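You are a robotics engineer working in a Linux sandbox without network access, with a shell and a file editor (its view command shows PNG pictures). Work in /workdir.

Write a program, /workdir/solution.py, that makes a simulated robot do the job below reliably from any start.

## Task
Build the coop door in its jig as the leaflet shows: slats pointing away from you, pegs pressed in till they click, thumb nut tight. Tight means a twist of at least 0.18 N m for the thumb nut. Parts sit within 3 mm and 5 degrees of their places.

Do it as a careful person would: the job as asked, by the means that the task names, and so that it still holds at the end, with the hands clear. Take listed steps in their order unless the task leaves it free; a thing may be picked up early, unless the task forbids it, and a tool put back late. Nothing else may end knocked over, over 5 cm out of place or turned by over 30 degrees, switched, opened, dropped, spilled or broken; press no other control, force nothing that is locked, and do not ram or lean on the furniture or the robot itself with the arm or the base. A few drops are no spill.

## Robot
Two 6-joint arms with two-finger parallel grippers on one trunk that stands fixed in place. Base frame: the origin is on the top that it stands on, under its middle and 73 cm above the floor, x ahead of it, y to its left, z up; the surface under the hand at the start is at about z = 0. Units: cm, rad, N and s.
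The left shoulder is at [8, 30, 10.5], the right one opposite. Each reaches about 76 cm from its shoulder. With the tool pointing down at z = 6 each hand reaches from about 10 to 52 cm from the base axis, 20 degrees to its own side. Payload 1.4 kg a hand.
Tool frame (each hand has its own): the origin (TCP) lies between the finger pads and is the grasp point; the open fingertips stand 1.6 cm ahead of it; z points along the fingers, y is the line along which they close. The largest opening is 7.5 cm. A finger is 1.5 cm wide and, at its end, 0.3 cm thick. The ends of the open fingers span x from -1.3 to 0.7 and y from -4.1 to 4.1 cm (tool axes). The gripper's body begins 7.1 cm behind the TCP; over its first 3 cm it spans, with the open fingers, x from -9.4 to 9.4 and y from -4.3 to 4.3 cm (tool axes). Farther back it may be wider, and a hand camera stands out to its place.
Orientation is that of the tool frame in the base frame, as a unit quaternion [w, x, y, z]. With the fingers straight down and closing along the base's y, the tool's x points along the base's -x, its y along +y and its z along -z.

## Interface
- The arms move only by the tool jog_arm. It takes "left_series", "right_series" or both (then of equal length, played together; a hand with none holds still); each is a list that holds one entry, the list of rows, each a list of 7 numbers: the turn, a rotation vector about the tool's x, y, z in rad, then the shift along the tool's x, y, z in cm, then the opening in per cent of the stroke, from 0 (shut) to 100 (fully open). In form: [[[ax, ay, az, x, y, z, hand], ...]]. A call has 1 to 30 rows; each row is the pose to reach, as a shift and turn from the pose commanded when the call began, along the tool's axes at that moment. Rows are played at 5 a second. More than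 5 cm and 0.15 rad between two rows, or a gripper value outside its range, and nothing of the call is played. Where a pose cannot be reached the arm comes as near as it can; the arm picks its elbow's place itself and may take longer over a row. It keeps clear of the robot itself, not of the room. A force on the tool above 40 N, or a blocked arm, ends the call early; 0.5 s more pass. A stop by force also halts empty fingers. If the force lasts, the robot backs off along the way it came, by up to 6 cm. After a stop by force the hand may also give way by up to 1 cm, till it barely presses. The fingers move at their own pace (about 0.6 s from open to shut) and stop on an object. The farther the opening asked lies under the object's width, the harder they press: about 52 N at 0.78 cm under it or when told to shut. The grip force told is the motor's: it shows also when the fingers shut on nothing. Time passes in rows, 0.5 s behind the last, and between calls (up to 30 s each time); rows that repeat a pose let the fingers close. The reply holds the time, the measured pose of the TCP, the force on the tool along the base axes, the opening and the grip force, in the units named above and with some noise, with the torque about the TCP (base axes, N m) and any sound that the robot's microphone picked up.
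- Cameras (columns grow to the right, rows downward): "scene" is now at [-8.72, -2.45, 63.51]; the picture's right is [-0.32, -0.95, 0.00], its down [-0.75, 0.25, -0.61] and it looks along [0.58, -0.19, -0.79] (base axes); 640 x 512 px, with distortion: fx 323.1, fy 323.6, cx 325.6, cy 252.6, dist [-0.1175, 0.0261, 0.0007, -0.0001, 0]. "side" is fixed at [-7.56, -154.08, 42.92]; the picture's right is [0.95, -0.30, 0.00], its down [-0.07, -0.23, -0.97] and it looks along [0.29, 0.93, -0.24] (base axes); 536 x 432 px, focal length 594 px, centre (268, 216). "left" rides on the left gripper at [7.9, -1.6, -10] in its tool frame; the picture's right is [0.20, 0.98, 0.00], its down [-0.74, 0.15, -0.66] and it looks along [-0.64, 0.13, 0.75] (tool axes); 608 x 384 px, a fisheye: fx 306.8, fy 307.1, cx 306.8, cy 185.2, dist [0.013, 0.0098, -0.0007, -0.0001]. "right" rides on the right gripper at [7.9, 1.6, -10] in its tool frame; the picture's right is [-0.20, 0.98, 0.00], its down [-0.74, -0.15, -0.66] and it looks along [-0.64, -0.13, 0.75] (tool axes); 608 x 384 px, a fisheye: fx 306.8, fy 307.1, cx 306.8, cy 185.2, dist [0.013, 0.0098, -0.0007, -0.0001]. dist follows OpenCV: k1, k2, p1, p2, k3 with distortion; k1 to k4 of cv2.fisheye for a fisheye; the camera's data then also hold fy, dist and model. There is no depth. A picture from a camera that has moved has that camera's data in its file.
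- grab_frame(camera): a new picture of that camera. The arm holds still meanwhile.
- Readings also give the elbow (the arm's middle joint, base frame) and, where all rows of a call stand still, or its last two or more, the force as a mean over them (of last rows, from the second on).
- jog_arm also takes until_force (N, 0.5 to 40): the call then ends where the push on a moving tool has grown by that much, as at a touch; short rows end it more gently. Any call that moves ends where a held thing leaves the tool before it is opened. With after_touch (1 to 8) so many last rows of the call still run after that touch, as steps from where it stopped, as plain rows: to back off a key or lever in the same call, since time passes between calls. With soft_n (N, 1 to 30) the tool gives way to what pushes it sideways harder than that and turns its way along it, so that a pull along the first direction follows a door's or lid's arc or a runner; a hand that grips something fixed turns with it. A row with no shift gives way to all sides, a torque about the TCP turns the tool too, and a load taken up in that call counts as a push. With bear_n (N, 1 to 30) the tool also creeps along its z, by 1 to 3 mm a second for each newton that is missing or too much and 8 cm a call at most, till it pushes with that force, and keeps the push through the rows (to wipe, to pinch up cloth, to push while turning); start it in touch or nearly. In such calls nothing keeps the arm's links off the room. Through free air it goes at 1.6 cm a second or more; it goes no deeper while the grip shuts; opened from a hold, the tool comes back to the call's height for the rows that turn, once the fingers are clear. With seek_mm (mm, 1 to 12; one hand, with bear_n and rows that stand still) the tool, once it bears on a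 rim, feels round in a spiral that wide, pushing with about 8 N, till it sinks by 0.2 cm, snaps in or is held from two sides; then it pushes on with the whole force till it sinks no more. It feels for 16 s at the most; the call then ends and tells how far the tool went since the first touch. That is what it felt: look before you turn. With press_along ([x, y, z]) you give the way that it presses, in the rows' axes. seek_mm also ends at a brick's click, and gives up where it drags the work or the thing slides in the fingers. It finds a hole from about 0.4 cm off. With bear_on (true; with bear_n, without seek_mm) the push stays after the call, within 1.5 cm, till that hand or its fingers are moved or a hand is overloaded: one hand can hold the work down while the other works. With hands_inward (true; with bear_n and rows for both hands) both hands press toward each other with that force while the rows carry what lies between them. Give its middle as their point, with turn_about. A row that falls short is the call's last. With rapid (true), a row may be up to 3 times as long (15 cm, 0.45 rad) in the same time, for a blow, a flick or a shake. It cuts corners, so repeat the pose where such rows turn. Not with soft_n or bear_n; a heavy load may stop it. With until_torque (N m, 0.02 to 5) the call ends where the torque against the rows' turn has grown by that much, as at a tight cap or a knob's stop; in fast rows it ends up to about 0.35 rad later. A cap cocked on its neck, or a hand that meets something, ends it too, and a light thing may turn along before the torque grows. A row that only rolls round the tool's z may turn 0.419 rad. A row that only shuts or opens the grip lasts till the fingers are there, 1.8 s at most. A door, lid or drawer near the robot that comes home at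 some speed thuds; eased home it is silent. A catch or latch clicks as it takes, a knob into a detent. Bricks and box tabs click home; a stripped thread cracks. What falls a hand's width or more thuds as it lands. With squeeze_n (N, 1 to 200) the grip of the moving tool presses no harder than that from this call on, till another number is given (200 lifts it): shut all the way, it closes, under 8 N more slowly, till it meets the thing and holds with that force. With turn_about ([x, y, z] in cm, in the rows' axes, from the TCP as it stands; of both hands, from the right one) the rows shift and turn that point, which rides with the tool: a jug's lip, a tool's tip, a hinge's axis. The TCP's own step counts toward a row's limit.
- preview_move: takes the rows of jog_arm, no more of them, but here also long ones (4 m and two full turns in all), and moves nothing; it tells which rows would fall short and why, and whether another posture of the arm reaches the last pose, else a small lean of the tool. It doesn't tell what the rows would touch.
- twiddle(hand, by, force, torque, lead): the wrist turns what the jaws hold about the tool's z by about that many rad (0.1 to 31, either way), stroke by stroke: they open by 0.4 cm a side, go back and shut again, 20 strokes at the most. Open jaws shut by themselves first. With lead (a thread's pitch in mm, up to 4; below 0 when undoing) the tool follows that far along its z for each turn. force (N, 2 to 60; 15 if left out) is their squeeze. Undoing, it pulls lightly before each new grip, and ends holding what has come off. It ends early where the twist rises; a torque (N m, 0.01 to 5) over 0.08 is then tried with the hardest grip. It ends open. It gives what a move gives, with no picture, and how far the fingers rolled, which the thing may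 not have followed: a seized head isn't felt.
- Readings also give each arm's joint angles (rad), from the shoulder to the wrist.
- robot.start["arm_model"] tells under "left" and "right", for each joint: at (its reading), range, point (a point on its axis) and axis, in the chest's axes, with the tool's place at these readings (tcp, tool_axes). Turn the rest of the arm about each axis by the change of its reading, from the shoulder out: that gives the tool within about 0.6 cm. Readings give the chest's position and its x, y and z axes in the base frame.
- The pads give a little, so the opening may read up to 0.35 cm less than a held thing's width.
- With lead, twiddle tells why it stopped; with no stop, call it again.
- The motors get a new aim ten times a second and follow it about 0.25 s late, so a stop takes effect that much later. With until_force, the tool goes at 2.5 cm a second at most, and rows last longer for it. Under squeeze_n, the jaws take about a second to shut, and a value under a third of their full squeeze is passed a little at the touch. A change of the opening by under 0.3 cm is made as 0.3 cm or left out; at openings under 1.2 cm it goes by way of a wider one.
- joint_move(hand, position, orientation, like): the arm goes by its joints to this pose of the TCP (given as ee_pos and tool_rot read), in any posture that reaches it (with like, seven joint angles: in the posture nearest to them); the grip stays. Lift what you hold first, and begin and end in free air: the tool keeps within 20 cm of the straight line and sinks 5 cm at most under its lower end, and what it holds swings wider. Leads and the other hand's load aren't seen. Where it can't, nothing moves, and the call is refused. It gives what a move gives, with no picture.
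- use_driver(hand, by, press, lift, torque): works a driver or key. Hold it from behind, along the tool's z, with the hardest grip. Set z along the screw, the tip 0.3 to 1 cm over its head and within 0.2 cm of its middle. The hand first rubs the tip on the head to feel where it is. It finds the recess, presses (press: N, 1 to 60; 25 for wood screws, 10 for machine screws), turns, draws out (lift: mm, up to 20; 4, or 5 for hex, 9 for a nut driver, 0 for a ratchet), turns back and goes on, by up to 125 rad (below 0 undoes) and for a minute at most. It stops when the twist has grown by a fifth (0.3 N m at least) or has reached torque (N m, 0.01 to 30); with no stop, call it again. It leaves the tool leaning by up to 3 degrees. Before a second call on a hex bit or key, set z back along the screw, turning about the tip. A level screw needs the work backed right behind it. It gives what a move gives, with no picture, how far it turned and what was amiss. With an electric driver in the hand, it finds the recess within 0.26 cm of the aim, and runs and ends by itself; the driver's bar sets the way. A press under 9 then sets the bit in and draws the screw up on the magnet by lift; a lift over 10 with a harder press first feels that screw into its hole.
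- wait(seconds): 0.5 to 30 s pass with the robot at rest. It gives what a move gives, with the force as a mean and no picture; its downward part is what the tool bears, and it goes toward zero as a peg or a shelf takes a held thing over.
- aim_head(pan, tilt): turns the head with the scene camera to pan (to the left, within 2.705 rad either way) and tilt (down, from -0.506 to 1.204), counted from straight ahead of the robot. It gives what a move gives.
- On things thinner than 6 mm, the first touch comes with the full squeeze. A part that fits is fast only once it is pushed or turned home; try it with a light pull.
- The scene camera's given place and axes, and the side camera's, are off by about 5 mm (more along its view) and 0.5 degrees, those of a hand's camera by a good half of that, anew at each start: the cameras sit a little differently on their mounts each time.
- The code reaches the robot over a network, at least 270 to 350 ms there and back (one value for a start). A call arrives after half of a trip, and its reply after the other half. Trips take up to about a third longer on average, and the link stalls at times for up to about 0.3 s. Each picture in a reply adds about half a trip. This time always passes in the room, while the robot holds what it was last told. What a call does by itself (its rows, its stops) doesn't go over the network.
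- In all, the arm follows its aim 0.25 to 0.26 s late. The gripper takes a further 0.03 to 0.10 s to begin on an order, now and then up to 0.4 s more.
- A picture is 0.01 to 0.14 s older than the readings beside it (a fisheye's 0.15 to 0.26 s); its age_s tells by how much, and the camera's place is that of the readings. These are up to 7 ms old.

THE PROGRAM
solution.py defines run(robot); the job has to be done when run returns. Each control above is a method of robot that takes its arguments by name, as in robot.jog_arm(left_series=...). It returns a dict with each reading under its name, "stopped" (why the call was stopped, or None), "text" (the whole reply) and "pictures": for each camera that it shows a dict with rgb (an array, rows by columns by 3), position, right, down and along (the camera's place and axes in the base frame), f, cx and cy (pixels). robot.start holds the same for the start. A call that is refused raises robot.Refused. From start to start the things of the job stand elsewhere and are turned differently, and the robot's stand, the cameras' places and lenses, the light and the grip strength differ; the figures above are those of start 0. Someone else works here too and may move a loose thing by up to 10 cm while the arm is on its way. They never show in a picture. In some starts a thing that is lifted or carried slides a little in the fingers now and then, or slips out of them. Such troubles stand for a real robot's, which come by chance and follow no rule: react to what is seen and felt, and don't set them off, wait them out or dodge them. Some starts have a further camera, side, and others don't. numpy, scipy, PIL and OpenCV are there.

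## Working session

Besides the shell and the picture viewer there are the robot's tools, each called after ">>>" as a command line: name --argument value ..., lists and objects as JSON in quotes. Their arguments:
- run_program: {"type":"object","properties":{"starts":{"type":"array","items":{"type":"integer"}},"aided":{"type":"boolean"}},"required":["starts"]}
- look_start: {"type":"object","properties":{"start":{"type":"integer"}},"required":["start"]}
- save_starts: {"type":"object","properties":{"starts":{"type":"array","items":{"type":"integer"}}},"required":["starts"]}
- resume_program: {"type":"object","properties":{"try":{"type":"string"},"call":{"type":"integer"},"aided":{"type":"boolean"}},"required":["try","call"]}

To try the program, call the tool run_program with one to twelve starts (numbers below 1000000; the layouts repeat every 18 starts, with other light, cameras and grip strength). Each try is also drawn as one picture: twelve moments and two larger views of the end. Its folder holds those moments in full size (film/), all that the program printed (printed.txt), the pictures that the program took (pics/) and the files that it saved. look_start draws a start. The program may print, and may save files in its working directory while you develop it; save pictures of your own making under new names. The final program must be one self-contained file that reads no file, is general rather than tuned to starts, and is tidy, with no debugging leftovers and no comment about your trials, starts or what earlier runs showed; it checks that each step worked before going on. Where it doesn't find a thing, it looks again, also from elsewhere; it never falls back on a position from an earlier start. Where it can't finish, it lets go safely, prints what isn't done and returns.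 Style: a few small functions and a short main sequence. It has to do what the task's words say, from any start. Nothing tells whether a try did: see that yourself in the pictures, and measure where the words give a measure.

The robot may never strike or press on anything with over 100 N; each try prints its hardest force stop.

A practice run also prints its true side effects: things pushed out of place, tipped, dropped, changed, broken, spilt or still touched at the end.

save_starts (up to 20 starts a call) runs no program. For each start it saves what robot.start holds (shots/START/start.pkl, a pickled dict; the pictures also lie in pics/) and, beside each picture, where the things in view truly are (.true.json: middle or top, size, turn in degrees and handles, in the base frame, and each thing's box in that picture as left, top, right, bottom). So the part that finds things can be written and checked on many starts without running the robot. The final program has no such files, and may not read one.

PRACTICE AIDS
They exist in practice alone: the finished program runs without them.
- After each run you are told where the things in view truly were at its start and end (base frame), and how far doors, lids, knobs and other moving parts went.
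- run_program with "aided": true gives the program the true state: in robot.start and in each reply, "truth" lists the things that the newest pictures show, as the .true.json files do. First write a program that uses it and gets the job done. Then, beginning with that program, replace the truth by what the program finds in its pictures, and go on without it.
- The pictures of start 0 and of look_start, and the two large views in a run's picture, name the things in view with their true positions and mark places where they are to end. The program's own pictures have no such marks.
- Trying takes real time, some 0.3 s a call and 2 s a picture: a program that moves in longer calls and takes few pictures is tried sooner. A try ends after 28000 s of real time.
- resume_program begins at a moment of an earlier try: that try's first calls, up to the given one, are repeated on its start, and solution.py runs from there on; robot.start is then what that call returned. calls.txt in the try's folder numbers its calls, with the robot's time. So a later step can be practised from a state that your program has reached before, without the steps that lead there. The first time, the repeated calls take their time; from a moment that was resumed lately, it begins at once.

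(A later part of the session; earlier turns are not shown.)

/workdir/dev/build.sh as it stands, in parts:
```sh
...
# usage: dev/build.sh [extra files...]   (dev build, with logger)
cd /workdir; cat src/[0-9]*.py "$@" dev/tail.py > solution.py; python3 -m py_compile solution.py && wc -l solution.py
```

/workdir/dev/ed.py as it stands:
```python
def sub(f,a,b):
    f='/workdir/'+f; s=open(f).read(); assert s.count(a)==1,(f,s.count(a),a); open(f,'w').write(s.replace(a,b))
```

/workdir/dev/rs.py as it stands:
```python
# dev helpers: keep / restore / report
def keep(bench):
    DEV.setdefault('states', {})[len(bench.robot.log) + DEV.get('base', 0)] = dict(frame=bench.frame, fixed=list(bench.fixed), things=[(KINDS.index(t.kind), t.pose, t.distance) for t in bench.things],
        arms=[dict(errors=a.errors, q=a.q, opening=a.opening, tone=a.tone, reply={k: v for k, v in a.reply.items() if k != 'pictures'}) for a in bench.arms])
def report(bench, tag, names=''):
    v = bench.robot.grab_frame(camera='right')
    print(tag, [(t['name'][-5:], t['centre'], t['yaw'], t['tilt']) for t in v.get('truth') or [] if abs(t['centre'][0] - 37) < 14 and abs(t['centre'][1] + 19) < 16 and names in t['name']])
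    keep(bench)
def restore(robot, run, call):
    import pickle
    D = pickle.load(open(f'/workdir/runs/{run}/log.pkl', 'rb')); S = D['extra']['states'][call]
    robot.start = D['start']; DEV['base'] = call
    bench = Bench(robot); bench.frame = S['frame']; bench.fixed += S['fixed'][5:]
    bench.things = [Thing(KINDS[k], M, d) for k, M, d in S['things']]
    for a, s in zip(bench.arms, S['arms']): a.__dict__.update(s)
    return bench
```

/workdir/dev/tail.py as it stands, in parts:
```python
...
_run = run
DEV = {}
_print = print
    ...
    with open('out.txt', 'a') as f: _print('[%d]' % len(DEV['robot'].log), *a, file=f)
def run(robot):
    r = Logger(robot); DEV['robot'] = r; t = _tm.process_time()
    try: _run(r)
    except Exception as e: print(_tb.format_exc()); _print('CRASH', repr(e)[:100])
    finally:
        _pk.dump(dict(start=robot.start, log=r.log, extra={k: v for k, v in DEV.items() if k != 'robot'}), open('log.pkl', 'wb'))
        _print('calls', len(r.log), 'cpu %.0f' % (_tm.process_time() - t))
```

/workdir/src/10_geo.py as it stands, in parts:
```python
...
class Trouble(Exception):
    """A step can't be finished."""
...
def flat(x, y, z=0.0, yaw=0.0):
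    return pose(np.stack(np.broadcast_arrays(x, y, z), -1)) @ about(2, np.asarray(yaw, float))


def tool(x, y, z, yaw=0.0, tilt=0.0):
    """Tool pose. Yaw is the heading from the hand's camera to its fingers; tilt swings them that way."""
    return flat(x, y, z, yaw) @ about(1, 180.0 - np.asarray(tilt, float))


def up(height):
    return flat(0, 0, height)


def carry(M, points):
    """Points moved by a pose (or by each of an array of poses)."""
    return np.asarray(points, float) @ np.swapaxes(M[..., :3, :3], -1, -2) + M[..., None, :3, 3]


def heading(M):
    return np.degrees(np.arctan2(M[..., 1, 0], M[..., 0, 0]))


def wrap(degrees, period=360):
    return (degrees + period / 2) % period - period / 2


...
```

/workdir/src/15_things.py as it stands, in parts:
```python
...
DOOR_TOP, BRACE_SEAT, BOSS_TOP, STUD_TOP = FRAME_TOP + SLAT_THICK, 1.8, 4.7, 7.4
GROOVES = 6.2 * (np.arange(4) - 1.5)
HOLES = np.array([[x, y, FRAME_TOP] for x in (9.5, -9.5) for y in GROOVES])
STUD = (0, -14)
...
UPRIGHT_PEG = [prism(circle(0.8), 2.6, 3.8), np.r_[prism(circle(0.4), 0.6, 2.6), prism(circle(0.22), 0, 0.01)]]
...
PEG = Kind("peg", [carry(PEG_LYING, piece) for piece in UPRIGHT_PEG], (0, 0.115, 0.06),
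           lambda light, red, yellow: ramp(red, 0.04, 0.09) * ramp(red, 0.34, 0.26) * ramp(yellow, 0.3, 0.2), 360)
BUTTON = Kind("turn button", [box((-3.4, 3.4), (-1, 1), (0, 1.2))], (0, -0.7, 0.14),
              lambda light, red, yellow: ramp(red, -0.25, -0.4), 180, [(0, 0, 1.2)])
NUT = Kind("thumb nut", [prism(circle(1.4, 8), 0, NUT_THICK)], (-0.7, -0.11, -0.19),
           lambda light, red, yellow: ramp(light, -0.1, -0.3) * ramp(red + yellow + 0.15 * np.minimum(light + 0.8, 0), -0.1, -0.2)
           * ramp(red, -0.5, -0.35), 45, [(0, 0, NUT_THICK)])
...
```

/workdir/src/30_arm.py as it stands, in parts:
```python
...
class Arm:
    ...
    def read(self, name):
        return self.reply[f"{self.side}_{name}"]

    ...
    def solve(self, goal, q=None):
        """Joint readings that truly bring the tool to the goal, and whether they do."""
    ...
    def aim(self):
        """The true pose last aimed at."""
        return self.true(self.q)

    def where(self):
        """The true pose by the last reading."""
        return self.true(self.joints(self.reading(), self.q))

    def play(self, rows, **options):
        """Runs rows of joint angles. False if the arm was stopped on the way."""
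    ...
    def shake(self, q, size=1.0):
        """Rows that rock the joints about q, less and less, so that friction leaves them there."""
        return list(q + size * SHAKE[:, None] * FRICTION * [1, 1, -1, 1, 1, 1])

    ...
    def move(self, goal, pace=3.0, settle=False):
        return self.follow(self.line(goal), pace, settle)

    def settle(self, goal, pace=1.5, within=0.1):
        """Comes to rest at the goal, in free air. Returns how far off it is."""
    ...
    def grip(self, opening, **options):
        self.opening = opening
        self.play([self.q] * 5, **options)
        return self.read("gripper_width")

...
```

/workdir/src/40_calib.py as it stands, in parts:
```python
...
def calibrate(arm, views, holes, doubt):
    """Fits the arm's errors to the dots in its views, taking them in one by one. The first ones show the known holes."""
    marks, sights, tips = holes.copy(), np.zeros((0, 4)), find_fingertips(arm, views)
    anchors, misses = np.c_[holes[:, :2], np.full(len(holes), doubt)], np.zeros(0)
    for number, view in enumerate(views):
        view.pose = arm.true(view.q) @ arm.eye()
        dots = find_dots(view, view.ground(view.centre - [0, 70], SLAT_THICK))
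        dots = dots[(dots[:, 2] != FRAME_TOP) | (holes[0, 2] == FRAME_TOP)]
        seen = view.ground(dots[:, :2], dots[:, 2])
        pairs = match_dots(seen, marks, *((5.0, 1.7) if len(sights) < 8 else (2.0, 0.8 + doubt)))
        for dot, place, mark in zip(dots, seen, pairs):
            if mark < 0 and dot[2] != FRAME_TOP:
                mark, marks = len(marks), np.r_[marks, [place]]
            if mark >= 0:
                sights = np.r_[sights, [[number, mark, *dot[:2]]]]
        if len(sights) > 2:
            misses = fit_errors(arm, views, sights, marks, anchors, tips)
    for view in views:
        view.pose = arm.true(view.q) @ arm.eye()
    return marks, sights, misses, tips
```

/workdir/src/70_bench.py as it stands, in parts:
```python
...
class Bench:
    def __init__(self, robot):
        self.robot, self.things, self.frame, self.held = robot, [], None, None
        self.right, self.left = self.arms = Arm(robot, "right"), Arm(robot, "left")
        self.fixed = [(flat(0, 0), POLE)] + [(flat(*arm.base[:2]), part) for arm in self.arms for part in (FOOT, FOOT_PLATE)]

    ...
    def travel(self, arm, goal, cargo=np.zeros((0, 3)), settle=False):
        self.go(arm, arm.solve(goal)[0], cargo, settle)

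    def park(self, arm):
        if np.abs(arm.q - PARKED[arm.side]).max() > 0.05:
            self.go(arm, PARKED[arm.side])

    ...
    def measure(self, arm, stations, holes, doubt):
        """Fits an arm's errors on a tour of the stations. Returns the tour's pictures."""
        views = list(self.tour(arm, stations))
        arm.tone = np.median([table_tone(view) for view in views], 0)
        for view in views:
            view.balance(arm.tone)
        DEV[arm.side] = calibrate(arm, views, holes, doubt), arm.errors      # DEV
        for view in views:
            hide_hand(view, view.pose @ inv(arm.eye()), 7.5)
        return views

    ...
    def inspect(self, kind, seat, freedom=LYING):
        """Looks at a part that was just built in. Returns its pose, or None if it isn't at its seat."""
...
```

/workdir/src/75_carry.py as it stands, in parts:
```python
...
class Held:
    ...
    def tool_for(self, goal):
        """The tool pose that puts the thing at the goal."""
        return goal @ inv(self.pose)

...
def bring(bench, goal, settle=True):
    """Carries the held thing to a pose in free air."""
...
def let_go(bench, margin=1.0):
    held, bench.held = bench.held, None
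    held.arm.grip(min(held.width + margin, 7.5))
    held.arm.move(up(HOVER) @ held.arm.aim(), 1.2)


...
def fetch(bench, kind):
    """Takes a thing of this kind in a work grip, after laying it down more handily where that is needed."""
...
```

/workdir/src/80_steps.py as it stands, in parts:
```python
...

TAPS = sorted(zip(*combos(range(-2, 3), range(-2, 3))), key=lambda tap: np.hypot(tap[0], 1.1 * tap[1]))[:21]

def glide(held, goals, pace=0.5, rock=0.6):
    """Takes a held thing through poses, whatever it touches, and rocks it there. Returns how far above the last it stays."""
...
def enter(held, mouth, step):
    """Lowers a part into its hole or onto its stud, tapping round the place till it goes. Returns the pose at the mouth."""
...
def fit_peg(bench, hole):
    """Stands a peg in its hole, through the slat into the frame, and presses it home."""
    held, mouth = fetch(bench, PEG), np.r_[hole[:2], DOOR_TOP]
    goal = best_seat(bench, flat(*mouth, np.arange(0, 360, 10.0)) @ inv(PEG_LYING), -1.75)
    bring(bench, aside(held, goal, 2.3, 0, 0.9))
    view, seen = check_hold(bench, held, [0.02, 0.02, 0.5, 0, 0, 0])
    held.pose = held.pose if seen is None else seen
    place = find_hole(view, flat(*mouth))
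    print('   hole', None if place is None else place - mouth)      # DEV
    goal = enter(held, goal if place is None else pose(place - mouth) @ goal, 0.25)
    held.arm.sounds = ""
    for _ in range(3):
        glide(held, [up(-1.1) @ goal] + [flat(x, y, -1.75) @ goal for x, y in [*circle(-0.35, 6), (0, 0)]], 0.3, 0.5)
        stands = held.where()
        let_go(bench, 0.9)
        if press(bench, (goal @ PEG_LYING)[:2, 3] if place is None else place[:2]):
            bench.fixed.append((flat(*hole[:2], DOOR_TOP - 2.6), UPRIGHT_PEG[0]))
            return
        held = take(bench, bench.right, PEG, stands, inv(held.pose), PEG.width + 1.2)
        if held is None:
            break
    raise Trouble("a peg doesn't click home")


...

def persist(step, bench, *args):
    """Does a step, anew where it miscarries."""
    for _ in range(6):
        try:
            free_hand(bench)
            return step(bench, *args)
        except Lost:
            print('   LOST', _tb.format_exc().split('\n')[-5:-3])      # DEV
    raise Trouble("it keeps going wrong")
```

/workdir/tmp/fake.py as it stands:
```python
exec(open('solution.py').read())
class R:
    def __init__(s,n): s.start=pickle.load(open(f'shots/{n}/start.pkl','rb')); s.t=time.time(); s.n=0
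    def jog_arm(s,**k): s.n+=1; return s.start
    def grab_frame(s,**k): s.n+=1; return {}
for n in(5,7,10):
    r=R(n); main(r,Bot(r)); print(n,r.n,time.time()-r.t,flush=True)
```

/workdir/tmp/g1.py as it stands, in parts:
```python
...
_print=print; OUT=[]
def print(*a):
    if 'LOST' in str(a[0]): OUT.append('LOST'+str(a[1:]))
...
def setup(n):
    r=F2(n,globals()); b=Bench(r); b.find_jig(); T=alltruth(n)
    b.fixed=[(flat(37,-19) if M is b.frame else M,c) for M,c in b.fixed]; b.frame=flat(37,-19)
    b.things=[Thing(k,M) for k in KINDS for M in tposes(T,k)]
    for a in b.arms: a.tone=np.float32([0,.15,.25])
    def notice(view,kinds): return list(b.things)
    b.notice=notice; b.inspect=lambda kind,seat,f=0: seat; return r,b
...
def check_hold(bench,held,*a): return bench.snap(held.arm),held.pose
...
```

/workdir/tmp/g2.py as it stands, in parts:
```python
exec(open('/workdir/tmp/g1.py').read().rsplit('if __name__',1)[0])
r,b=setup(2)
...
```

View /workdir/start0/pics/000_scene.png

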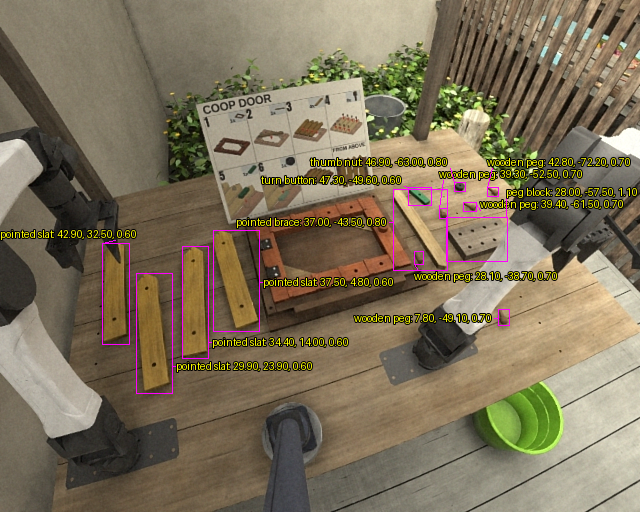

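```bash
cd /workdir; ls runs/017_start17 | head; grep -n "turn\|tight\|regrip\|yaw0" runs/017_start17/out.txt | cut -c1-220 | tail -60
```

```text
calls.txt
film
film.png
log.pkl
out.txt
pics
printed.txt
solution.py
1:[7]    take turn button [ 55.09 -69.9    0.  ] 47 off [ 0.19 -0.14  0.39] width 6.69
2:[18]    take turn button [ 38.84 -57.15   0.  ] 170 off [-0.06  0.01 -0.06] width 1.9
3:[22]    hold turn button shown 0.50 agreed 0.89 [ 0.   -1.14 -0.01 -0.11 -0.01 -0.03]
11:[39]    inspect turn button shown 1.00 agreed 0.98 [ 0.    0.   -0.35 -0.08  0.05  0.  ]
23:[61] yaw0 360.0 z 8.642217376189759
24:[62] turn yaw -88.1 [-0.1  -0.08  0.1 ] F [3.1, -2.0, 2.4] [0.04, -0.4, 0.08] 2.51  None
25:[63] turned [('utton', [36.9, -33.1, 5.4], 90.0, 0), ('b nut', [37.0, -33.0, 7.4], -66.0, 0)]
26:[68] regrip yaw 90.1 [-0.06 -0.02 -0.01] F [-0.8, 0.6, 0.7] [0.02, -0.04, 0.02] 2.51  None
27:[69] turn yaw -88.8 [-0.05 -0.06 -0.01] F [3.6, -1.6, -0.5] [0.12, -0.22, 0.07] 2.51  None
28:[70] turned [('utton', [37.0, -33.1, 5.4], 90.0, 0), ('b nut', [37.1, -33.0, 7.3], 114.0, 0)]
29:[74] regrip yaw 89.8 [-0.07 -0.02  0.02] F [0.1, -0.2, 0.4] [-0.02, -0.01, 0.05] 2.51  None
30:[75] turn yaw -89.0 [-0.07 -0.16 -0.03] F [3.4, -0.5, 1.7] [-0.02, -0.02, 0.09] 2.51  None
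31:[76] turned [('utton', [37.0, -33.1, 5.4], 90.0, 0), ('b nut', [37.1, -33.0, 7.3], -66.0, 0)]
32:[80] regrip yaw 89.9 [-0.05 -0.03  0.08] F [-1.3, 0.2, 0.0] [-0.02, -0.17, 0.04] 2.51  None
33:[81] turn yaw -88.6 [-0.06 -0.01  0.  ] F [4.3, -2.9, 4.9] [0.02, -0.05, 0.07] 2.51  None
34:[82] turned [('utton', [37.0, -33.1, 5.4], 90.0, 0), ('b nut', [37.1, -33.0, 7.2], 114.0, 0)]
35:[87] regrip yaw 89.9 [-0.07 -0.05 -0.1 ] F [-5.7, 0.4, 0.2] [-0.08, -0.24, 0.03] 2.51  None
36:[88] turn yaw -88.8 [-0.04 -0.07 -0.07] F [4.6, -1.9, -0.1] [0.12, -0.37, 0.07] 2.51  None
37:[89] turned [('utton', [37.0, -33.1, 5.4], 90.0, 0), ('b nut', [37.1, -33.0, 7.2], -66.0, 0)]
38:[94] regrip yaw 90.1 [-0.07  0.05  0.06] F [3.7, 0.0, 2.7] [0.08, 0.09, -0.01] 2.51  None
39:[95] turn yaw -88.8 [-0.07 -0.04  0.03] F [-2.2, -1.3, 0.2] [0.07, -0.33, 0.07] 2.51  None
40:[96] turned [('utton', [37.0, -33.1, 5.4], 90.0, 0), ('b nut', [37.1, -33.0, 7.1], 114.0, 0)]
41:[101] regrip yaw 90.1 [-0.06 -0.07  0.01] F [-1.3, 0.4, 0.6] [0.01, -0.13, 0.04] 2.51  None
42:[102] turn yaw -89.0 [-0.04 -0.04  0.01] F [5.4, -1.3, 0.4] [0.09, -0.1, 0.07] 2.51  None
43:[103] turned [('utton', [37.0, -33.1, 5.4], 90.0, 0), ('b nut', [37.1, -33.0, 7.1], -65.0, 0)]
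44:[108] regrip yaw 90.1 [-0.08 -0.08 -0.01] F [-0.1, 0.0, -0.9] [-0.05, -0.22, 0.03] 2.51  None
45:[109] turn yaw -88.9 [-0.05 -0.02 -0.05] F [3.2, -1.2, 1.6] [0.03, -0.16, 0.07] 2.51  None
46:[110] turned [('utton', [37.0, -33.1, 5.4], 90.0, 0), ('b nut', [37.1, -33.0, 7.0], 115.0, 0)]
47:[115] regrip yaw 90.1 [-0.04  0.06 -0.01] F [0.0, -1.0, 0.8] [-0.06, -0.16, 0.02] 2.51  None
48:[116] turn yaw -88.6 [-0.07 -0.12 -0.02] F [6.0, -1.8, 0.2] [0.22, 0.06, 0.07] 2.51  None
49:[117] turned [('utton', [37.0, -33.1, 5.4], 90.0, 0), ('b nut', [37.1, -33.0, 7.0], -66.0, 0)]
50:[122] regrip yaw 90.1 [-0.08  0.03 -0.09] F [-3.6, -0.7, 0.1] [-0.03, 0.11, 0.03] 2.51  None
51:[123] turn yaw -88.1 [-0.04 -0.12 -0.08] F [3.3, -1.6, 0.2] [0.08, -0.47, 0.09] 2.51  None
52:[124] turned [('utton', [37.0, -33.1, 5.4], 90.0, 0), ('b nut', [37.1, -33.0, 6.9], 115.0, 0)]
53:[129] regrip yaw 89.9 [-0.06 -0.09  0.01] F [-2.9, 0.8, 0.7] [-0.07, -0.23, 0.06] 2.51  None
54:[130] turn yaw -88.5 [-0.06 -0.   -0.06] F [3.8, -2.2, 3.2] [0.09, -0.26, 0.06] 2.51  None
55:[131] turned [('utton', [37.0, -33.1, 5.4], 90.0, 0), ('b nut', [37.1, -33.0, 6.9], -66.0, 0)]
56:[135] regrip yaw 89.9 [-0.05 -0.02  0.03] F [-0.4, 0.7, 0.5] [-0.16, -0.23, 0.02] 2.51  None
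57:[136] turn yaw -88.6 [-0.05 -0.11  0.  ] F [2.8, -0.3, -0.2] [-0.08, -0.37, 0.11] 2.51  None
58:[137] turned [('utton', [37.0, -33.1, 5.4], 90.0, 0), ('b nut', [37.1, -33.0, 6.8], 114.0, 0)]
59:[142] regrip yaw 89.9 [-0.07 -0.1   0.14] F [3.9, 0.9, 4.0] [0.14, 0.22, -0.04] 2.51  None
61:[143] turn yaw -14.9 [-0.1   0.    0.09] F [-4.3, -0.5, 0.6] [-0.03, -0.09, -0.24] 2.47  stopped in row 17 (right hand): the torque grew by the amount asked; the commanded pose is now the measured one
62:[144] turned [('utton', [37.0, -33.1, 5.4], 90.0, 0), ('b nut', [37.1, -33.0, 6.8], 8.0, 0)]
63:[145] tight -16.4 yaw -14.8 [-0.06 -0.05  0.07] F [-1.1, 0.8, 3.2] [-0.17, 0.04, 0.01] 2.47  None
65:[147] tight -17.9 yaw -15.3 [-0.07 -0.1   0.09] F [-2.2, 2.1, 0.6] [-0.04, -0.03, 0.09] 2.47  None
67:[149] tight -19.4 yaw -16.7 [-0.08 -0.11  0.08] F [-4.9, 0.6, 0.0] [0.03, -0.02, 0.19] 2.47  None
69:[151] tight -20.9 yaw -18.1 [-0.07 -0.12  0.06] F [-2.0, 0.7, 1.2] [-0.05, 0.13, 0.2] 2.47  None
71:[153] tight -22.4 yaw -19.5 [-0.08 -0.12  0.06] F [4.2, 1.2, 5.1] [-0.22, 0.16, 0.21] 2.47  None
73:[155] tight -23.9 yaw -20.9 [-0.08 -0.11  0.05] F [-3.1, 0.6, 0.2] [-0.07, 0.04, 0.23] 2.47  None
75:[157] tight -25.4 yaw -22.2 [-0.07 -0.1   0.05] F [-2.1, 0.7, 0.1] [-0.22, 0.05, 0.26] 2.47  None
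77:[159] tight -26.9 yaw -23.7 [-0.07 -0.09  0.05] F [-3.6, 0.6, 0.7] [-0.04, 0.13, 0.24] 2.47  None
79:[161] tight -28.4 yaw -25.1 [-0.08 -0.1   0.05] F [-1.9, 1.0, 1.2] [-0.01, 0.09, 0.25] 2.47  None
81:[163] tight -29.9 yaw -26.7 [-0.09 -0.13  0.05] F [5.7, -0.7, 5.9] [-0.04, 0.02, 0.25] 2.47  None
83:[165] tight -31.4 yaw -28.1 [-0.09 -0.11  0.05] F [5.9, -1.0, 6.0] [-0.06, 0.08, 0.33] 2.47  None
85:[167] tight -32.9 yaw -29.4 [-0.08 -0.11  0.04] F [-1.1, 0.1, 0.8] [-0.12, 0.12, 0.31] 2.47  None
87:[169] tight -34.4 yaw -30.7 [-0.08 -0.11  0.04] F [0.0, 0.1, 1.1] [0.04, 0.04, 0.32] 2.47  None
89:[171] tight -35.9 yaw -32.2 [-0.07 -0.12  0.04] F [1.6, 0.1, 2.2] [-0.1, 0.14, 0.4] 2.47  None
```

```bash
cd /workdir; cat tmp/g1.py; cat runs/017_start17/printed.txt | head -30; cat tmp/v1.py tmp/v2.py tmp/h1.py
```

```text
# dry run of the steps: kinematic fake, vision stubbed with the truth
exec(open('/workdir/tmp/p1.py').read().split("if __name__")[0]); exec(open('/workdir/dev/fake.py').read().split("if __name__")[0])
import traceback as _tb
_print=print; OUT=[]
def print(*a):
    if 'LOST' in str(a[0]): OUT.append('LOST'+str(a[1:]))
class F2(Fake):
    def jog_arm(s,**k):
        r=Fake.jog_arm(s,**k); s.calls+=1; r['heard']='snap'
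        for h in s.M:
            if h+'_series' in k: r[h+'_gripper_width']=max(k[h+'_series'][0][-1][6]*.075,s.w)
        return r
    def aim_head(s,**k): pass
    w=0; calls=0
def setup(n):
    r=F2(n,globals()); b=Bench(r); b.find_jig(); T=alltruth(n)
    b.fixed=[(flat(37,-19) if M is b.frame else M,c) for M,c in b.fixed]; b.frame=flat(37,-19)
    b.things=[Thing(k,M) for k in KINDS for M in tposes(T,k)]
    for a in b.arms: a.tone=np.float32([0,.15,.25])
    def notice(view,kinds): return list(b.things)
    b.notice=notice; b.inspect=lambda kind,seat,f=0: seat; return r,b
_pick=pick
def pick(bench,thing,plan):
    OUT.append(thing.kind.name[:2]+('' if plan.spot is None else plan.arm.side[0].upper())+'%.1f'%plan.score+('' if plan.score>0 else '[%.0f %.0f %.0f]'%(*thing.pose[:2,3],heading(thing.pose))))
    bench.robot.w=span(thing.kind,plan.grip)-.1; return _pick(bench,thing,plan)
def check_hold(bench,held,*a): return bench.snap(held.arm),held.pose
_bs=best_seat
def best_seat(bench,seats,h=0):
    s=_bs(bench,seats,h); v=rate(bench.held.arm,bench.held.tool_for(up(h)@s[None]),bench.held.width+1,bench.solids())[0]
    if v<0.3: OUT.append('seat%.1f'%v)
    return s
if __name__=='__main__':
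  for n in map(int,sys.argv[1:]):
    r,b=setup(n); t=time.time(); OUT.clear()
    try:
        persist(fit_brace,b)
        for g in GROOVES: persist(fit_slat,b,g)
        for h in carry(b.frame,HOLES): persist(fit_peg,b,h)
        persist(fit_button,b)
        if 'fit_nut' in globals(): fetch(b,NUT)
    except Trouble as e: OUT.append(repr(e))
    _print(n,r.calls,'%.0fs'%(time.time()-t),' '.join(OUT),flush=True)
calls 172 cpu 6
exec(open('/workdir/dev/lib.py').read())
run=sys.argv[1]; D=load(run); want=[int(a) for a in sys.argv[2:]]
ims=[]
for i,e in enumerate(D['log'],1):
    if i in want:
        for c,p in e['reply']['pictures'].items(): ims.append(pic(p)['rgb']); print(i,c,p['file'])
save(tile(ims,2 if len(ims)<5 else 3))
exec(open('/workdir/dev/lib.py').read())
D=load(sys.argv[1])
for i in range(int(sys.argv[2]),int(sys.argv[3])+1):
    e=D['log'][i-1]; r=e['reply']; s=sys.argv[4]
    if e['name']=='jog_arm' and s+'_series' in e['args']:
        M=pose(r[s+'_ee_pos'],Rotation.from_quat(np.roll(r[s+'_tool_rot'],-1)).as_rotvec())
        print(i,len(e['args'][s+'_series'][0]),r[s+'_ee_pos'],'z',M[:3,2],'cam',carry(M,[[7.9,-1.6,-10]])[0],r[s+'_wrist_force'],np.array(r[s+'_joint angles']),r[s+'_elbow'],(r['stopped'] or '')[:50])
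    else: print(i,e['name'],list(e['args'])[:1])
exec(open('/workdir/dev/lib.py').read())
CASES=[('012_start2',c) for c in (114,131,162)]+[('012_start17',c) for c in (109,143,177,208)]+[('012_start16',119)]
def getview(run,call,base=None):
    D=load(run); D0=load(base) if base else D
    arm=Arm(Still(D0['start']),'right'); S=D0['extra']['states'][78]['arms'][0]; arm.errors=S['errors']; arm.tone=S['tone']
    arm.reply=D['log'][call-2]['reply']; arm.q=np.array(arm.read('joint angles'))[JOINTS]
    class R: 
        def grab_frame(s,camera): return dict(pictures={camera:pic(D['log'][call-1]['reply']['pictures'][camera])})
    arm.robot=R(); view=Bench.snap(None,arm); return arm,view,view.pose@inv(arm.eye())
def draw(view,kind,M,im,col):
    p,_=outline(view,kind.pieces,M)
    for u,v in view.pixel(carry(M,np.r_[p,kind.holes])): cv2.circle(im,(int(u*16),int(v*16)),20,col,-1,shift=4)
if __name__=='__main__':
  ims=[]
  for run,call in CASES:
    arm,view,hand=getview(run,call)
    G=[hand@inv(g) for g in WORK_GRIPS[SLAT]]; G=min(G,key=lambda M:abs(M[2,0]))
    M,shown,agreed=fit_pose(view,SLAT,G,np.array([1.5,.1,.3,0,.08,.01]))
    print(run,call,shown,agreed,twist(inv(G)@M)*[57.3,57.3,57.3,1,1,1])
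    im=view.rgb.copy(); draw(view,SLAT,G,im,(0,0,255)); draw(view,SLAT,M,im,(255,0,0)); ims.append(im[:310,80:560])
  save(tile(ims,3))
```

```bash
cd /workdir; cat > /tmp/e.py <<'EOF'
exec(open('/workdir/dev/ed.py').read())
sub('src/70_bench.py','self.robot, self.things, self.frame, self.held = robot, [], None, None','self.robot, self.things, self.frame, self.held, self.stud = robot, [], None, None, None')
sub('src/70_bench.py','''        DEV[arm.side] = calibrate(arm, views, holes, doubt), arm.errors      # DEV
''','''        calibrate(arm, views, holes, doubt)
''')
sub('src/40_calib.py','''    return marks, sights, misses, tips
''','''    print('   calib', arm.side, len(misses), np.percentile(misses, [50, 90]), np.degrees(arm.errors[:6]), arm.errors[12:15])      # DEV
''')
sub('src/80_steps.py','''    held, mouth = fetch(bench, PEG), np.r_[hole[:2], DOOR_TOP]
''','''    held, mouth = fetch(bench, PEG), carry(bench.frame, [[*hole[:2], DOOR_TOP]])[0]
''')
sub('src/80_steps.py','flat(*hole[:2], DOOR_TOP - 2.6), UPRIGHT_PEG[0]','flat(*mouth[:2], DOOR_TOP - 2.6), UPRIGHT_PEG[0]')
s=open('/workdir/src/80_steps.py').read()
i=s.index('def persist(')
s=s[:i]+'''def roll(arm, place, begin, end, **options):
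    """Turns the upright tool about its own axis, from one yaw to another."""
    rows = arm.rows(arm.solve(tool(*place, np.linspace(begin, end, int(abs(end - begin) / 6.5) + 2)[1:]))[0], 1)
    return arm.play(rows + rows[-1:], **options)


def regrip(arm, place, yaw):
    """Lets the nut go and takes it by other flats, as far back as the wrist allows. Returns the new yaw."""
    back = yaw + 45 * ((100 - yaw) // 45)
    arm.grip(NUT.width + 1)
    roll(arm, place, yaw, back)
    arm.settle(tool(*place, back))
    if abs(arm.grip(0) - NUT.width) > 0.6:
        raise Trouble("the thumb nut isn't on its stud")
    return back


def screw_down(arm, place):
    """Turns the nut, gripped at yaw 0, stroke by stroke till it seats, then little by little till it is tight."""
    yaw, drag = 0.0, [0.08]
    for _ in range(30):
        if roll(arm, place, yaw, -90, until_torque=0.12):
            drag.append(arm.read("ft_torque")[2])
            print('   stroke', arm.where()[:3, 3] - place, arm.read('wrist_force'), arm.read('ft_torque'), arm.read('gripper_width'))      # DEV
            yaw = regrip(arm, place, -90.0)
            continue
        yaw, twists = wrap(heading(arm.where()) + 180), [0, 0]
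        yaw = regrip(arm, place, yaw) if yaw < -40 else yaw
        for yaw in yaw - np.arange(2, 48, 2.5):
            q = arm.solve(tool(*place, yaw), arm.q)[0]
            arm.play([q] + arm.shake(q, 0.5))
            twists.append(arm.read("ft_torque")[2] - np.median(drag))
            print('   tight %.1f %.1f %.2f' % (yaw, wrap(heading(arm.where()) + 180), twists[-1]), arm.read('wrist_force'), arm.read('gripper_width'), arm.sounds)      # DEV
            if np.mean(twists[-2:]) > TIGHT:
                return
        yaw = regrip(arm, place, yaw)
    raise Trouble("the thumb nut doesn't get tight")


def fit_nut(bench):
    """Starts the thumb nut on the stud and screws it down."""
    held = fetch(bench, NUT)
    mouth = flat(*bench.stud, STUD_TOP, heading(tool(0, 0, 0) @ held.pose))
    bring(bench, up(0.9) @ mouth)
    seen = check_hold(bench, held, [1, 0.02, 0.02, 0, 0, 0])[1]
    held.pose = held.pose if seen is None else seen
    goal = enter(held, mouth, 0.14)
    glide(held, [up(-1.0) @ goal], 0.3, 0.5)
    screw_down(held.arm, np.r_[goal[:2, 3], held.tool_for(up(-0.9) @ goal)[2, 3]])
    let_go(bench, 1.3)
    bench.inspect(BUTTON, bench.frame @ flat(*STUD, BOSS_TOP))      # DEV


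# ---------------------------------------------------------------- the job

'''+s[i:]
s=s.replace('''TAPS = sorted''','''TIGHT = 0.27      # N m on the nut, with a margin over the 0.18 asked
TAPS = sorted''')
open('/workdir/src/80_steps.py','w').write(s)
open('/workdir/src/90_main.py','w').write('''STEPS = ([("survey", Bench.survey), ("brace", fit_brace)]
         + [(f"slat {number}", fit_slat, groove) for number, groove in enumerate(GROOVES, 1)]
         + [(f"peg {number}", fit_peg, hole) for number, hole in enumerate(HOLES, 1)]
         + [("turn button", fit_button), ("thumb nut", fit_nut)])


def stand_clear(bench):
    """Lays down what is still held and draws both arms back."""
    for action in (free_hand, lambda _: bench.park(bench.right), lambda _: bench.park(bench.left)):
        try:
            action(bench)
        except (Lost, Trouble, bench.robot.Refused):
            print("An arm couldn't be drawn back all the way.")


def run(robot):
    bench, steps = Bench(robot), list(STEPS)
    try:
        while steps:
            persist(bench, *steps[0][1:])
            steps.pop(0)
    except (Trouble, robot.Refused) as reason:
        print(f"Not done: {', '.join(step[0] for step in steps)} ({reason}).")
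    stand_clear(bench)
''')
sub('src/80_steps.py','def persist(step, bench, *args):','def persist(bench, step, *args):')
open('/workdir/dev/e7.py','w').write('''

def run(robot):
    bench = Bench(robot)
    for name, *step in STEPS:
        print('STEP', name)
        try: persist(bench, *step)
        except (Trouble, robot.Refused) as e:
            print('TROUBLE', name, e); _print('TROUBLE', name, e)
            if name in ('survey', 'turn button'): break
        if name == 'survey': print('frame', bench.frame[:2, 3], [t.kind.name[-4:] for t in bench.things])
        report(bench, name, {'survey': 'xx', 'turn button': 'ut', 'thumb nut': 'ut'}.get(name, name.split()[0]))
    else:
        if DEV.get('strip'):
            arm = bench.right; place = np.r_[bench.stud, 8.6]; arm.opening = 3.8
            bench.travel(arm, tool(*bench.stud, 12, 80)); arm.settle(tool(*place, 80)); print('width', arm.grip(0))
            for yaw in np.arange(75, -90, -5.0):
                q = arm.solve(tool(*place, yaw), arm.q)[0]; arm.play([q] + arm.shake(q, 0.5))
                print('strip %.0f %.1f' % (yaw, wrap(heading(arm.where()) + 180)), arm.read('ft_torque')[2], arm.read('gripper_width'), arm.sounds)
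                if 'crack' in arm.sounds: break
            arm.grip(4); arm.move(up(3) @ arm.aim())
    stand_clear(bench)
''')
sub('dev/tail.py','DEV = {}','DEV = {"strip": True}')
s=open('/workdir/tmp/g1.py').read()
i=s.index('        persist(fit_brace,b)'); j=s.index('    except Trouble')
s=s[:i]+'''        for st in STEPS[1:]: persist(b,*st[1:])
        stand_clear(b)
'''+s[j:]
s=s.replace("def setup(n):","def screw_down(arm,place): roll(arm,place,0,-90); regrip(arm,place,-90.)\ndef setup(n):")
open('/workdir/tmp/g1.py','w').write(s)
EOF
python3 /tmp/e.py; printf '\n\n' >> src/80_steps.py; tail -c 300 src/80_steps.py; dev/build.sh dev/rs.py dev/e7.py; export OMP_NUM_THREADS=1; (timeout 500 python3 tmp/g1.py 0 1 3 4 5 6 7 > tmp/g_a.txt 2>&1 &) ; timeout 500 python3 tmp/g1.py 9 10 11 12 13 14 15; sleep 20; cat tmp/g_a.txt
```

```text
s):
    """Does a step, anew where it miscarries."""
    for _ in range(6):
        try:
            free_hand(bench)
            return step(bench, *args)
        except Lost:
            print('   LOST', _tb.format_exc().split('\n')[-5:-3])      # DEV
    raise Trouble("it keeps going wrong")




1473 solution.py
9 346 27s br1.0 sl1.0 sl1.0 slL0.9 sl1.0 slL0.9 sl1.0 pe1.0 pe1.0 peR1.0 pe1.0 peR1.0 pe1.0 peR0.9 pe0.9 peR0.9 pe0.9 peR0.9 pe1.0 peR0.6 pe1.0 tuR0.9 tu1.0 th0.9
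10 354 37s br1.0 sl1.0 sl1.0 slL0.9 sl1.0 slL0.9 sl1.0 peR0.9 pe0.8 peR1.0 pe1.0 peR1.0 pe1.0 peR1.0 pe1.0 peR1.0 pe1.0 peR1.0 pe1.0 peR0.9 pe1.0 peR-0.0[39 -38 159] pe1.0 tu1.0 th0.7
11 348 33s br1.0 sl1.0 sl1.0 slL0.9 sl1.0 slL0.9 sl1.0 pe0.9 pe1.0 peR0.9 pe0.9 peR1.0 pe1.0 peR0.6 pe1.0 peR0.9 pe0.9 peR1.0 pe0.9 peR-0.4[42 -39 -7] pe1.0 tu1.0 thR0.9 th1.0
12 337 29s br1.0 sl1.0 sl0.8 slL0.9 sl1.0 slL0.9 sl1.0 pe0.5 pe0.8 pe1.0 peR1.0 pe1.0 peR0.9 pe0.9 peR1.0 pe1.0 peR1.0 pe1.0 peR0.1 pe1.0 tu1.0 thR0.9 th1.0
13 357 30s br1.0 sl1.0 slL0.9 sl1.0 slL1.0 sl1.0 slL0.9 sl1.0 pe1.0 pe1.0 peR1.0 pe1.0 peR0.5 pe1.0 peR0.9 pe1.0 peR0.9 pe0.8 peR0.8 pe0.9 peR0.7 pe1.0 tuR0.9 tu1.0 th1.0
14 336 26s br1.0 sl1.0 sl1.0 slL1.0 sl1.0 slL0.9 sl1.0 pe1.0 pe1.0 pe0.6 peR1.0 pe1.0 peR1.0 pe1.0 peR0.3 pe1.0 peR0.6 pe1.0 peR-0.7[27 -64 -92] pe1.0 tu1.0 thR0.9 th1.0
15 369 37s br1.0 sl0.7 slR1.0 sl1.0 slL0.9 sl1.0 slL0.9 sl1.0 pe1.0 peR1.0 pe0.9 peR1.0 pe1.0 peR0.9 pe0.8 peR0.9 pe1.0 peR1.0 pe1.0 peR0.8 pe0.9 peR0.2 pe1.0 tu1.0 thR0.9 th1.0
0 325 26s br1.0 sl1.0 sl1.0 slL0.9 sl1.0 slL0.9 sl1.0 pe1.0 pe1.0 pe0.4 pe1.0 peR1.0 pe1.0 peR1.0 pe1.0 peR1.0 pe1.0 peR-0.4[28 -39 -8] pe1.0 tu1.0 thR0.9 th1.0
1 331 23s br1.0 sl1.0 sl1.0 slL0.9 sl1.0 slL0.9 sl1.0 pe1.0 pe1.0 pe1.0 peR1.0 pe1.0 peR0.3 pe0.8 peR0.7 pe0.9 peR0.7 pe0.8 peR0.9 pe1.0 tu1.0 th1.0
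3 360 45s br1.0 sl1.0 sl0.9 slL1.0 sl1.0 slL0.9 sl1.0 peR0.9 pe0.9 peR1.0 pe1.0 peR0.9 pe0.8 peR1.0 pe1.0 peR0.6 pe0.9 peR0.9 pe0.9 peR-0.3[19 -35 -116] pe1.0 peR-0.5[20 -29 83] pe1.0 tu1.0 th0.7
4 380 35s br1.0 slR0.9 sl1.0 slL0.9 sl1.0 slL0.9 sl1.0 slL0.9 sl1.0 pe1.0 peR1.0 pe1.0 peR1.0 pe1.0 peR1.0 pe0.9 peR1.0 pe1.0 peR0.7 pe0.8 peR1.0 pe1.0 peR1.0 pe1.0 tu0.7 thR0.9 th1.0
5 334 23s br1.0 sl1.0 sl0.8 slL1.0 sl1.0 slL0.9 sl1.0 pe0.8 pe1.0 pe1.0 pe1.0 peR0.9 pe1.0 peR0.9 pe1.0 peR1.0 pe1.0 peR0.9 pe0.9 tu1.0 thR0.9 th1.0
6 363 34s br1.0 sl0.3 slL1.0 sl1.0 slL0.9 sl1.0 slL0.9 sl1.0 pe0.8 peR1.0 pe1.0 peR1.0 pe1.0 peR0.9 pe0.8 peR0.9 pe0.9 peR0.8 pe0.9 peR0.7 pe1.0 peR-0.3[43 -38 173] pe1.0 tu1.0 th1.0
7 338 29s br1.0 sl1.0 sl0.8 slL0.9 sl1.0 slL0.9 sl1.0 pe0.3 pe1.0 peR1.0 pe1.0 peR0.9 pe0.9 peR1.0 pe1.0 peR0.9 pe1.0 peR0.8 pe0.9 peR-1.0[28 -38 -56] pe1.0 tu1.0 th1.0
```

>>> run_program --starts '[1,5,7,9]' --aided true

```text
start 1: the program ran to its end; ended at 6523 s after 1782 calls; force stops 0; side effects: none; picture: runs/018_start1/film.png
truly, at the start (base frame, cm): pointed brace middle [27.9, -41.5, 0.8], turned -179.0 degrees; pointed slat middle [43.9, 5.3, 0.6], turned -88.0 degrees; pointed slat middle [26.3, 13.2, 0.6], turned -87.0 degrees; pointed slat middle [42.5, 22.1, 0.6], turned -87.0 degrees; pointed slat middle [36.2, 34.2, 0.6], turned 86.0 degrees; turn button middle [18.7, -54.9, 0.6], turned 176.0 degrees; wooden peg middle [51.8, -61.3, 0.7], turned -30.0 degrees; wooden peg middle [56.3, -46.1, 0.7], turned 159.0 degrees; wooden peg middle [60.0, -61.2, 0.7], turned 172.0 degrees; wooden peg middle [37.0, -49.4, 0.7], turned 34.0 degrees; wooden peg middle [52.9, -51.6, 0.7], turned -119.0 degrees; wooden peg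 middle [41.0, -63.5, 0.7], turned -111.0 degrees; wooden peg middle [34.9, -69.1, 0.7], turned -170.0 degrees; wooden peg middle [39.3, -72.9, 0.7], turned 14.0 degrees; thumb nut middle [7.4, -54.7, 0.8], turned 67.0 degrees; peg block middle [28.0, -57.5, 1.1], turned -90.0 degrees
truly, at the end (base frame, cm): pointed brace middle [37.1, -19.1, 2.5], turned 122.0 degrees; pointed slat middle [38.4, -28.3, 4.0], turned -90.0 degrees; pointed slat middle [37.1, -22.1, 4.0], turned -90.0 degrees; pointed slat middle [37.2, -15.9, 4.0], turned -90.0 degrees; pointed slat middle [37.3, -9.7, 4.0], turned -90.0 degrees; turn button middle [37.0, -33.1, 5.4], turned -90.0 degrees; wooden peg middle [47.3, -28.7, 5.3], turned 89.0 degrees; wooden peg middle [27.6, -22.1, 4.0], turned 114.0 degrees; wooden peg middle [54.3, -6.5, 0.7], turned -161.0 degrees; wooden peg middle [37.0, -49.4, 0.7], turned 34.0 degrees; wooden peg middle [27.6, -15.9, 4.0], turned 173.0 degrees; wooden peg middle [46.6, -22.1, 4.0], turned -76.0 degrees; wooden peg middle [37.0, -60.6, 0.7], turned -71.0 degrees; wooden peg middle [46.6, -15.9, 4.0], turned -95.0 degrees; thumb nut middle [37.0, -33.0, 6.8], turned 42.0 degrees; peg block middle [28.0, -57.5, 1.1], turned -90.0 degrees
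TROUBLE peg 1 a peg doesn't click home
TROUBLE peg 4 a peg doesn't click home
TROUBLE peg 5 it keeps going wrong
TROUBLE peg 8 it keeps going wrong
calls 1782 cpu 367

start 5: the program ran to its end; ended at 4899 s after 1421 calls; force stops 0; side effects: none; picture: runs/018_start5/film.png
truly, at the start (base frame, cm): pointed brace middle [30.3, -42.2, 0.8], turned 2.0 degrees; pointed slat middle [37.2, 4.8, 0.6], turned -81.0 degrees; pointed slat middle [37.6, 14.3, 0.6], turned -92.0 degrees; pointed slat middle [27.4, 23.8, 0.6], turned -94.0 degrees; pointed slat middle [39.6, 35.8, 0.6], turned 97.0 degrees; turn button middle [39.9, -54.7, 0.6], turned 134.0 degrees; wooden peg middle [57.3, -39.5, 0.7], turned 64.0 degrees; wooden peg middle [7.2, -44.3, 0.7], turned -104.0 degrees; wooden peg middle [10.6, -52.9, 0.7], turned 89.0 degrees; wooden peg middle [47.7, -56.2, 0.7], turned -142.0 degrees; wooden peg middle [18.5, -51.0, 0.7], turned -131.0 degrees; wooden peg middle [12.8, -59.1, 0.7], turned -82.0 degrees; wooden peg middle [29.6, -70.1, 0.7], turned 109.0 degrees; wooden peg middle [16.0, -65.0, 0.7], turned -96.0 degrees; thumb nut middle [36.7, -69.9, 0.8], turned -64.0 degrees; door frame middle [37.0, -19.0, 4.3], turned -90.0 degrees
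truly, at the end (base frame, cm): pointed brace middle [37.0, -19.1, 2.5], turned -58.0 degrees; pointed slat middle [37.1, -28.3, 4.0], turned -90.0 degrees; pointed slat middle [37.1, -22.1, 4.0], turned -90.0 degrees; pointed slat middle [37.2, -16.0, 4.0], turned -90.0 degrees; pointed slat middle [37.2, -9.7, 4.0], turned -90.0 degrees; turn button middle [37.0, -33.0, 5.4], turned 90.0 degrees; wooden peg middle [46.5, -28.4, 4.0], turned -119.0 degrees; wooden peg middle [46.5, -16.0, 4.0], turned 75.0 degrees; wooden peg middle [46.5, -9.8, 4.0], turned -112.0 degrees; wooden peg middle [27.5, -28.3, 4.0], turned -120.0 degrees; wooden peg middle [27.5, -9.7, 4.0], turned 134.0 degrees; wooden peg middle [46.5, -22.2, 4.0], turned -109.0 degrees; wooden peg middle [27.5, -22.1, 4.0], turned -69.0 degrees; wooden peg middle [27.5, -15.9, 4.0], turned 137.0 degrees; thumb nut middle [36.7, -69.9, 0.8], turned -64.0 degrees; peg block middle [28.0, -57.5, 1.1], turned -90.0 degrees
TROUBLE thumb nut no thumb nut is to be found
calls 1421 cpu 255

start 7: the program ran to its end; ended at 8073 s after 2361 calls; force stops 0; side effects: none; picture: runs/018_start7/film.png
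truly, at the start (base frame, cm): pointed brace middle [37.3, -43.9, 0.8], turned 3.0 degrees; pointed slat middle [34.1, 6.5, 0.6], turned -88.0 degrees; pointed slat middle [39.1, 13.8, 0.6], turned -90.0 degrees; pointed slat middle [37.1, 21.3, 0.6], turned -92.0 degrees; pointed slat middle [47.1, 30.1, 0.6], turned 93.0 degrees; turn button middle [14.3, -42.8, 0.6], turned -94.0 degrees; wooden peg middle [37.3, -57.2, 0.7], turned 29.0 degrees; wooden peg middle [36.7, -73.7, 0.7], turned 164.0 degrees; wooden peg middle [42.7, -68.6, 0.7], turned -22.0 degrees; wooden peg middle [28.3, -38.4, 0.6], turned -56.0 degrees; wooden peg middle [50.2, -58.6, 0.7], turned 127.0 degrees; wooden peg middle [5.4, -54.2, 0.7], turned 140.0 degrees; wooden peg middle [45.2, -50.1, 0.7], turned 34.0 degrees; wooden peg middle [15.2, -55.0, 0.7], turned -76.0 degrees; thumb nut middle [42.6, -55.5, 0.8], turned 179.0 degrees; peg block middle [28.0, -57.5, 1.1], turned -90.0 degrees
truly, at the end (base frame, cm): pointed brace middle [37.1, -19.1, 2.5], turned -58.0 degrees; pointed slat middle [37.1, -28.3, 4.0], turned -90.0 degrees; pointed slat middle [37.1, -22.2, 4.0], turned -90.0 degrees; pointed slat middle [37.2, -16.0, 4.0], turned -90.0 degrees; pointed slat middle [37.2, -9.7, 4.0], turned -90.0 degrees; turn button middle [37.0, -33.1, 5.4], turned -90.0 degrees; wooden peg middle [27.6, -22.2, 4.0], turned 114.0 degrees; wooden peg middle [46.6, -9.8, 4.0], turned 117.0 degrees; wooden peg middle [46.6, -22.2, 4.0], turned -75.0 degrees; wooden peg middle [28.3, -38.4, 0.6], turned -55.0 degrees; wooden peg middle [46.6, -28.4, 4.0], turned -88.0 degrees; wooden peg middle [27.6, -28.4, 4.0], turned -144.0 degrees; wooden peg middle [45.2, -50.1, 0.7],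 turned 34.0 degrees; wooden peg middle [46.6, -16.0, 4.0], turned 116.0 degrees; thumb nut middle [37.1, -33.1, 6.8], turned 85.0 degrees; peg block middle [28.0, -57.5, 1.1], turned -90.0 degrees
TROUBLE peg 7 it keeps going wrong
TROUBLE peg 8 it keeps going wrong
calls 2361 cpu 573

start 9: the program ran to its end; ended at 2931 s after 824 calls; force stops 1, the hardest at 51 N; side effects: door brace is still touched; picture: runs/018_start9/film.png
truly, at the start (base frame, cm): pointed brace middle [28.2, -42.3, 0.8], turned -8.0 degrees; pointed slat middle [36.6, 5.3, 0.6], turned -87.0 degrees; pointed slat middle [28.4, 13.0, 0.6], turned -91.0 degrees; pointed slat middle [49.5, 21.3, 0.6], turned -90.0 degrees; pointed slat middle [37.5, 33.5, 0.6], turned 75.0 degrees; turn button middle [50.9, -62.9, 0.6], turned 69.0 degrees; wooden peg middle [42.7, -49.8, 0.7], turned -83.0 degrees; wooden peg middle [21.7, -68.9, 0.7], turned 156.0 degrees; wooden peg middle [36.6, -71.9, 0.7], turned 56.0 degrees; wooden peg middle [43.9, -56.9, 0.7], turned 121.0 degrees; wooden peg middle [14.8, -54.7, 0.7], turned -94.0 degrees; wooden peg middle [42.1, -75.1, 0.7], turned -156.0 degrees; wooden peg middle [38.7, -51.7, 0.7], turned 67.0 degrees; wooden peg middle [14.5, -61.1, 0.7], turned -115.0 degrees; thumb nut middle [48.4, -46.8, 0.8], turned -173.0 degrees; peg block middle [28.0, -57.5, 1.1], turned -90.0 degrees
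truly, at the end (base frame, cm): pointed brace middle [13.8, -11.6, 5.2], turned -50.0 degrees; pointed slat middle [37.1, -28.3, 4.0], turned -90.0 degrees; pointed slat middle [37.2, -22.2, 4.0], turned -90.0 degrees; pointed slat middle [37.1, -16.0, 4.0], turned -90.0 degrees; pointed slat middle [37.1, -9.8, 4.0], turned -90.0 degrees; turn button middle [37.0, -33.0, 5.4], turned 90.0 degrees; wooden peg middle [46.5, -16.0, 4.0], turned 119.0 degrees; wooden peg middle [27.5, -22.2, 4.0], turned 146.0 degrees; wooden peg middle [27.5, -16.0, 4.0], turned 138.0 degrees; wooden peg middle [27.6, -28.4, 4.0], turned 45.0 degrees; wooden peg middle [46.6, -28.4, 4.0], turned -112.0 degrees; wooden peg middle [27.5, -9.8, 4.0], turned 118.0 degrees; wooden peg middle [46.5, -9.8, 4.0], turned 130.0 degrees; wooden peg middle [46.5, -22.2, 4.0], turned -115.0 degrees; thumb nut middle [37.1, -33.1, 6.8], turned 115.0 degrees; peg block middle [28.0, -57.5, 1.1], turned -90.0 degrees
TROUBLE brace no brace is to be found
calls 824 cpu 112
```

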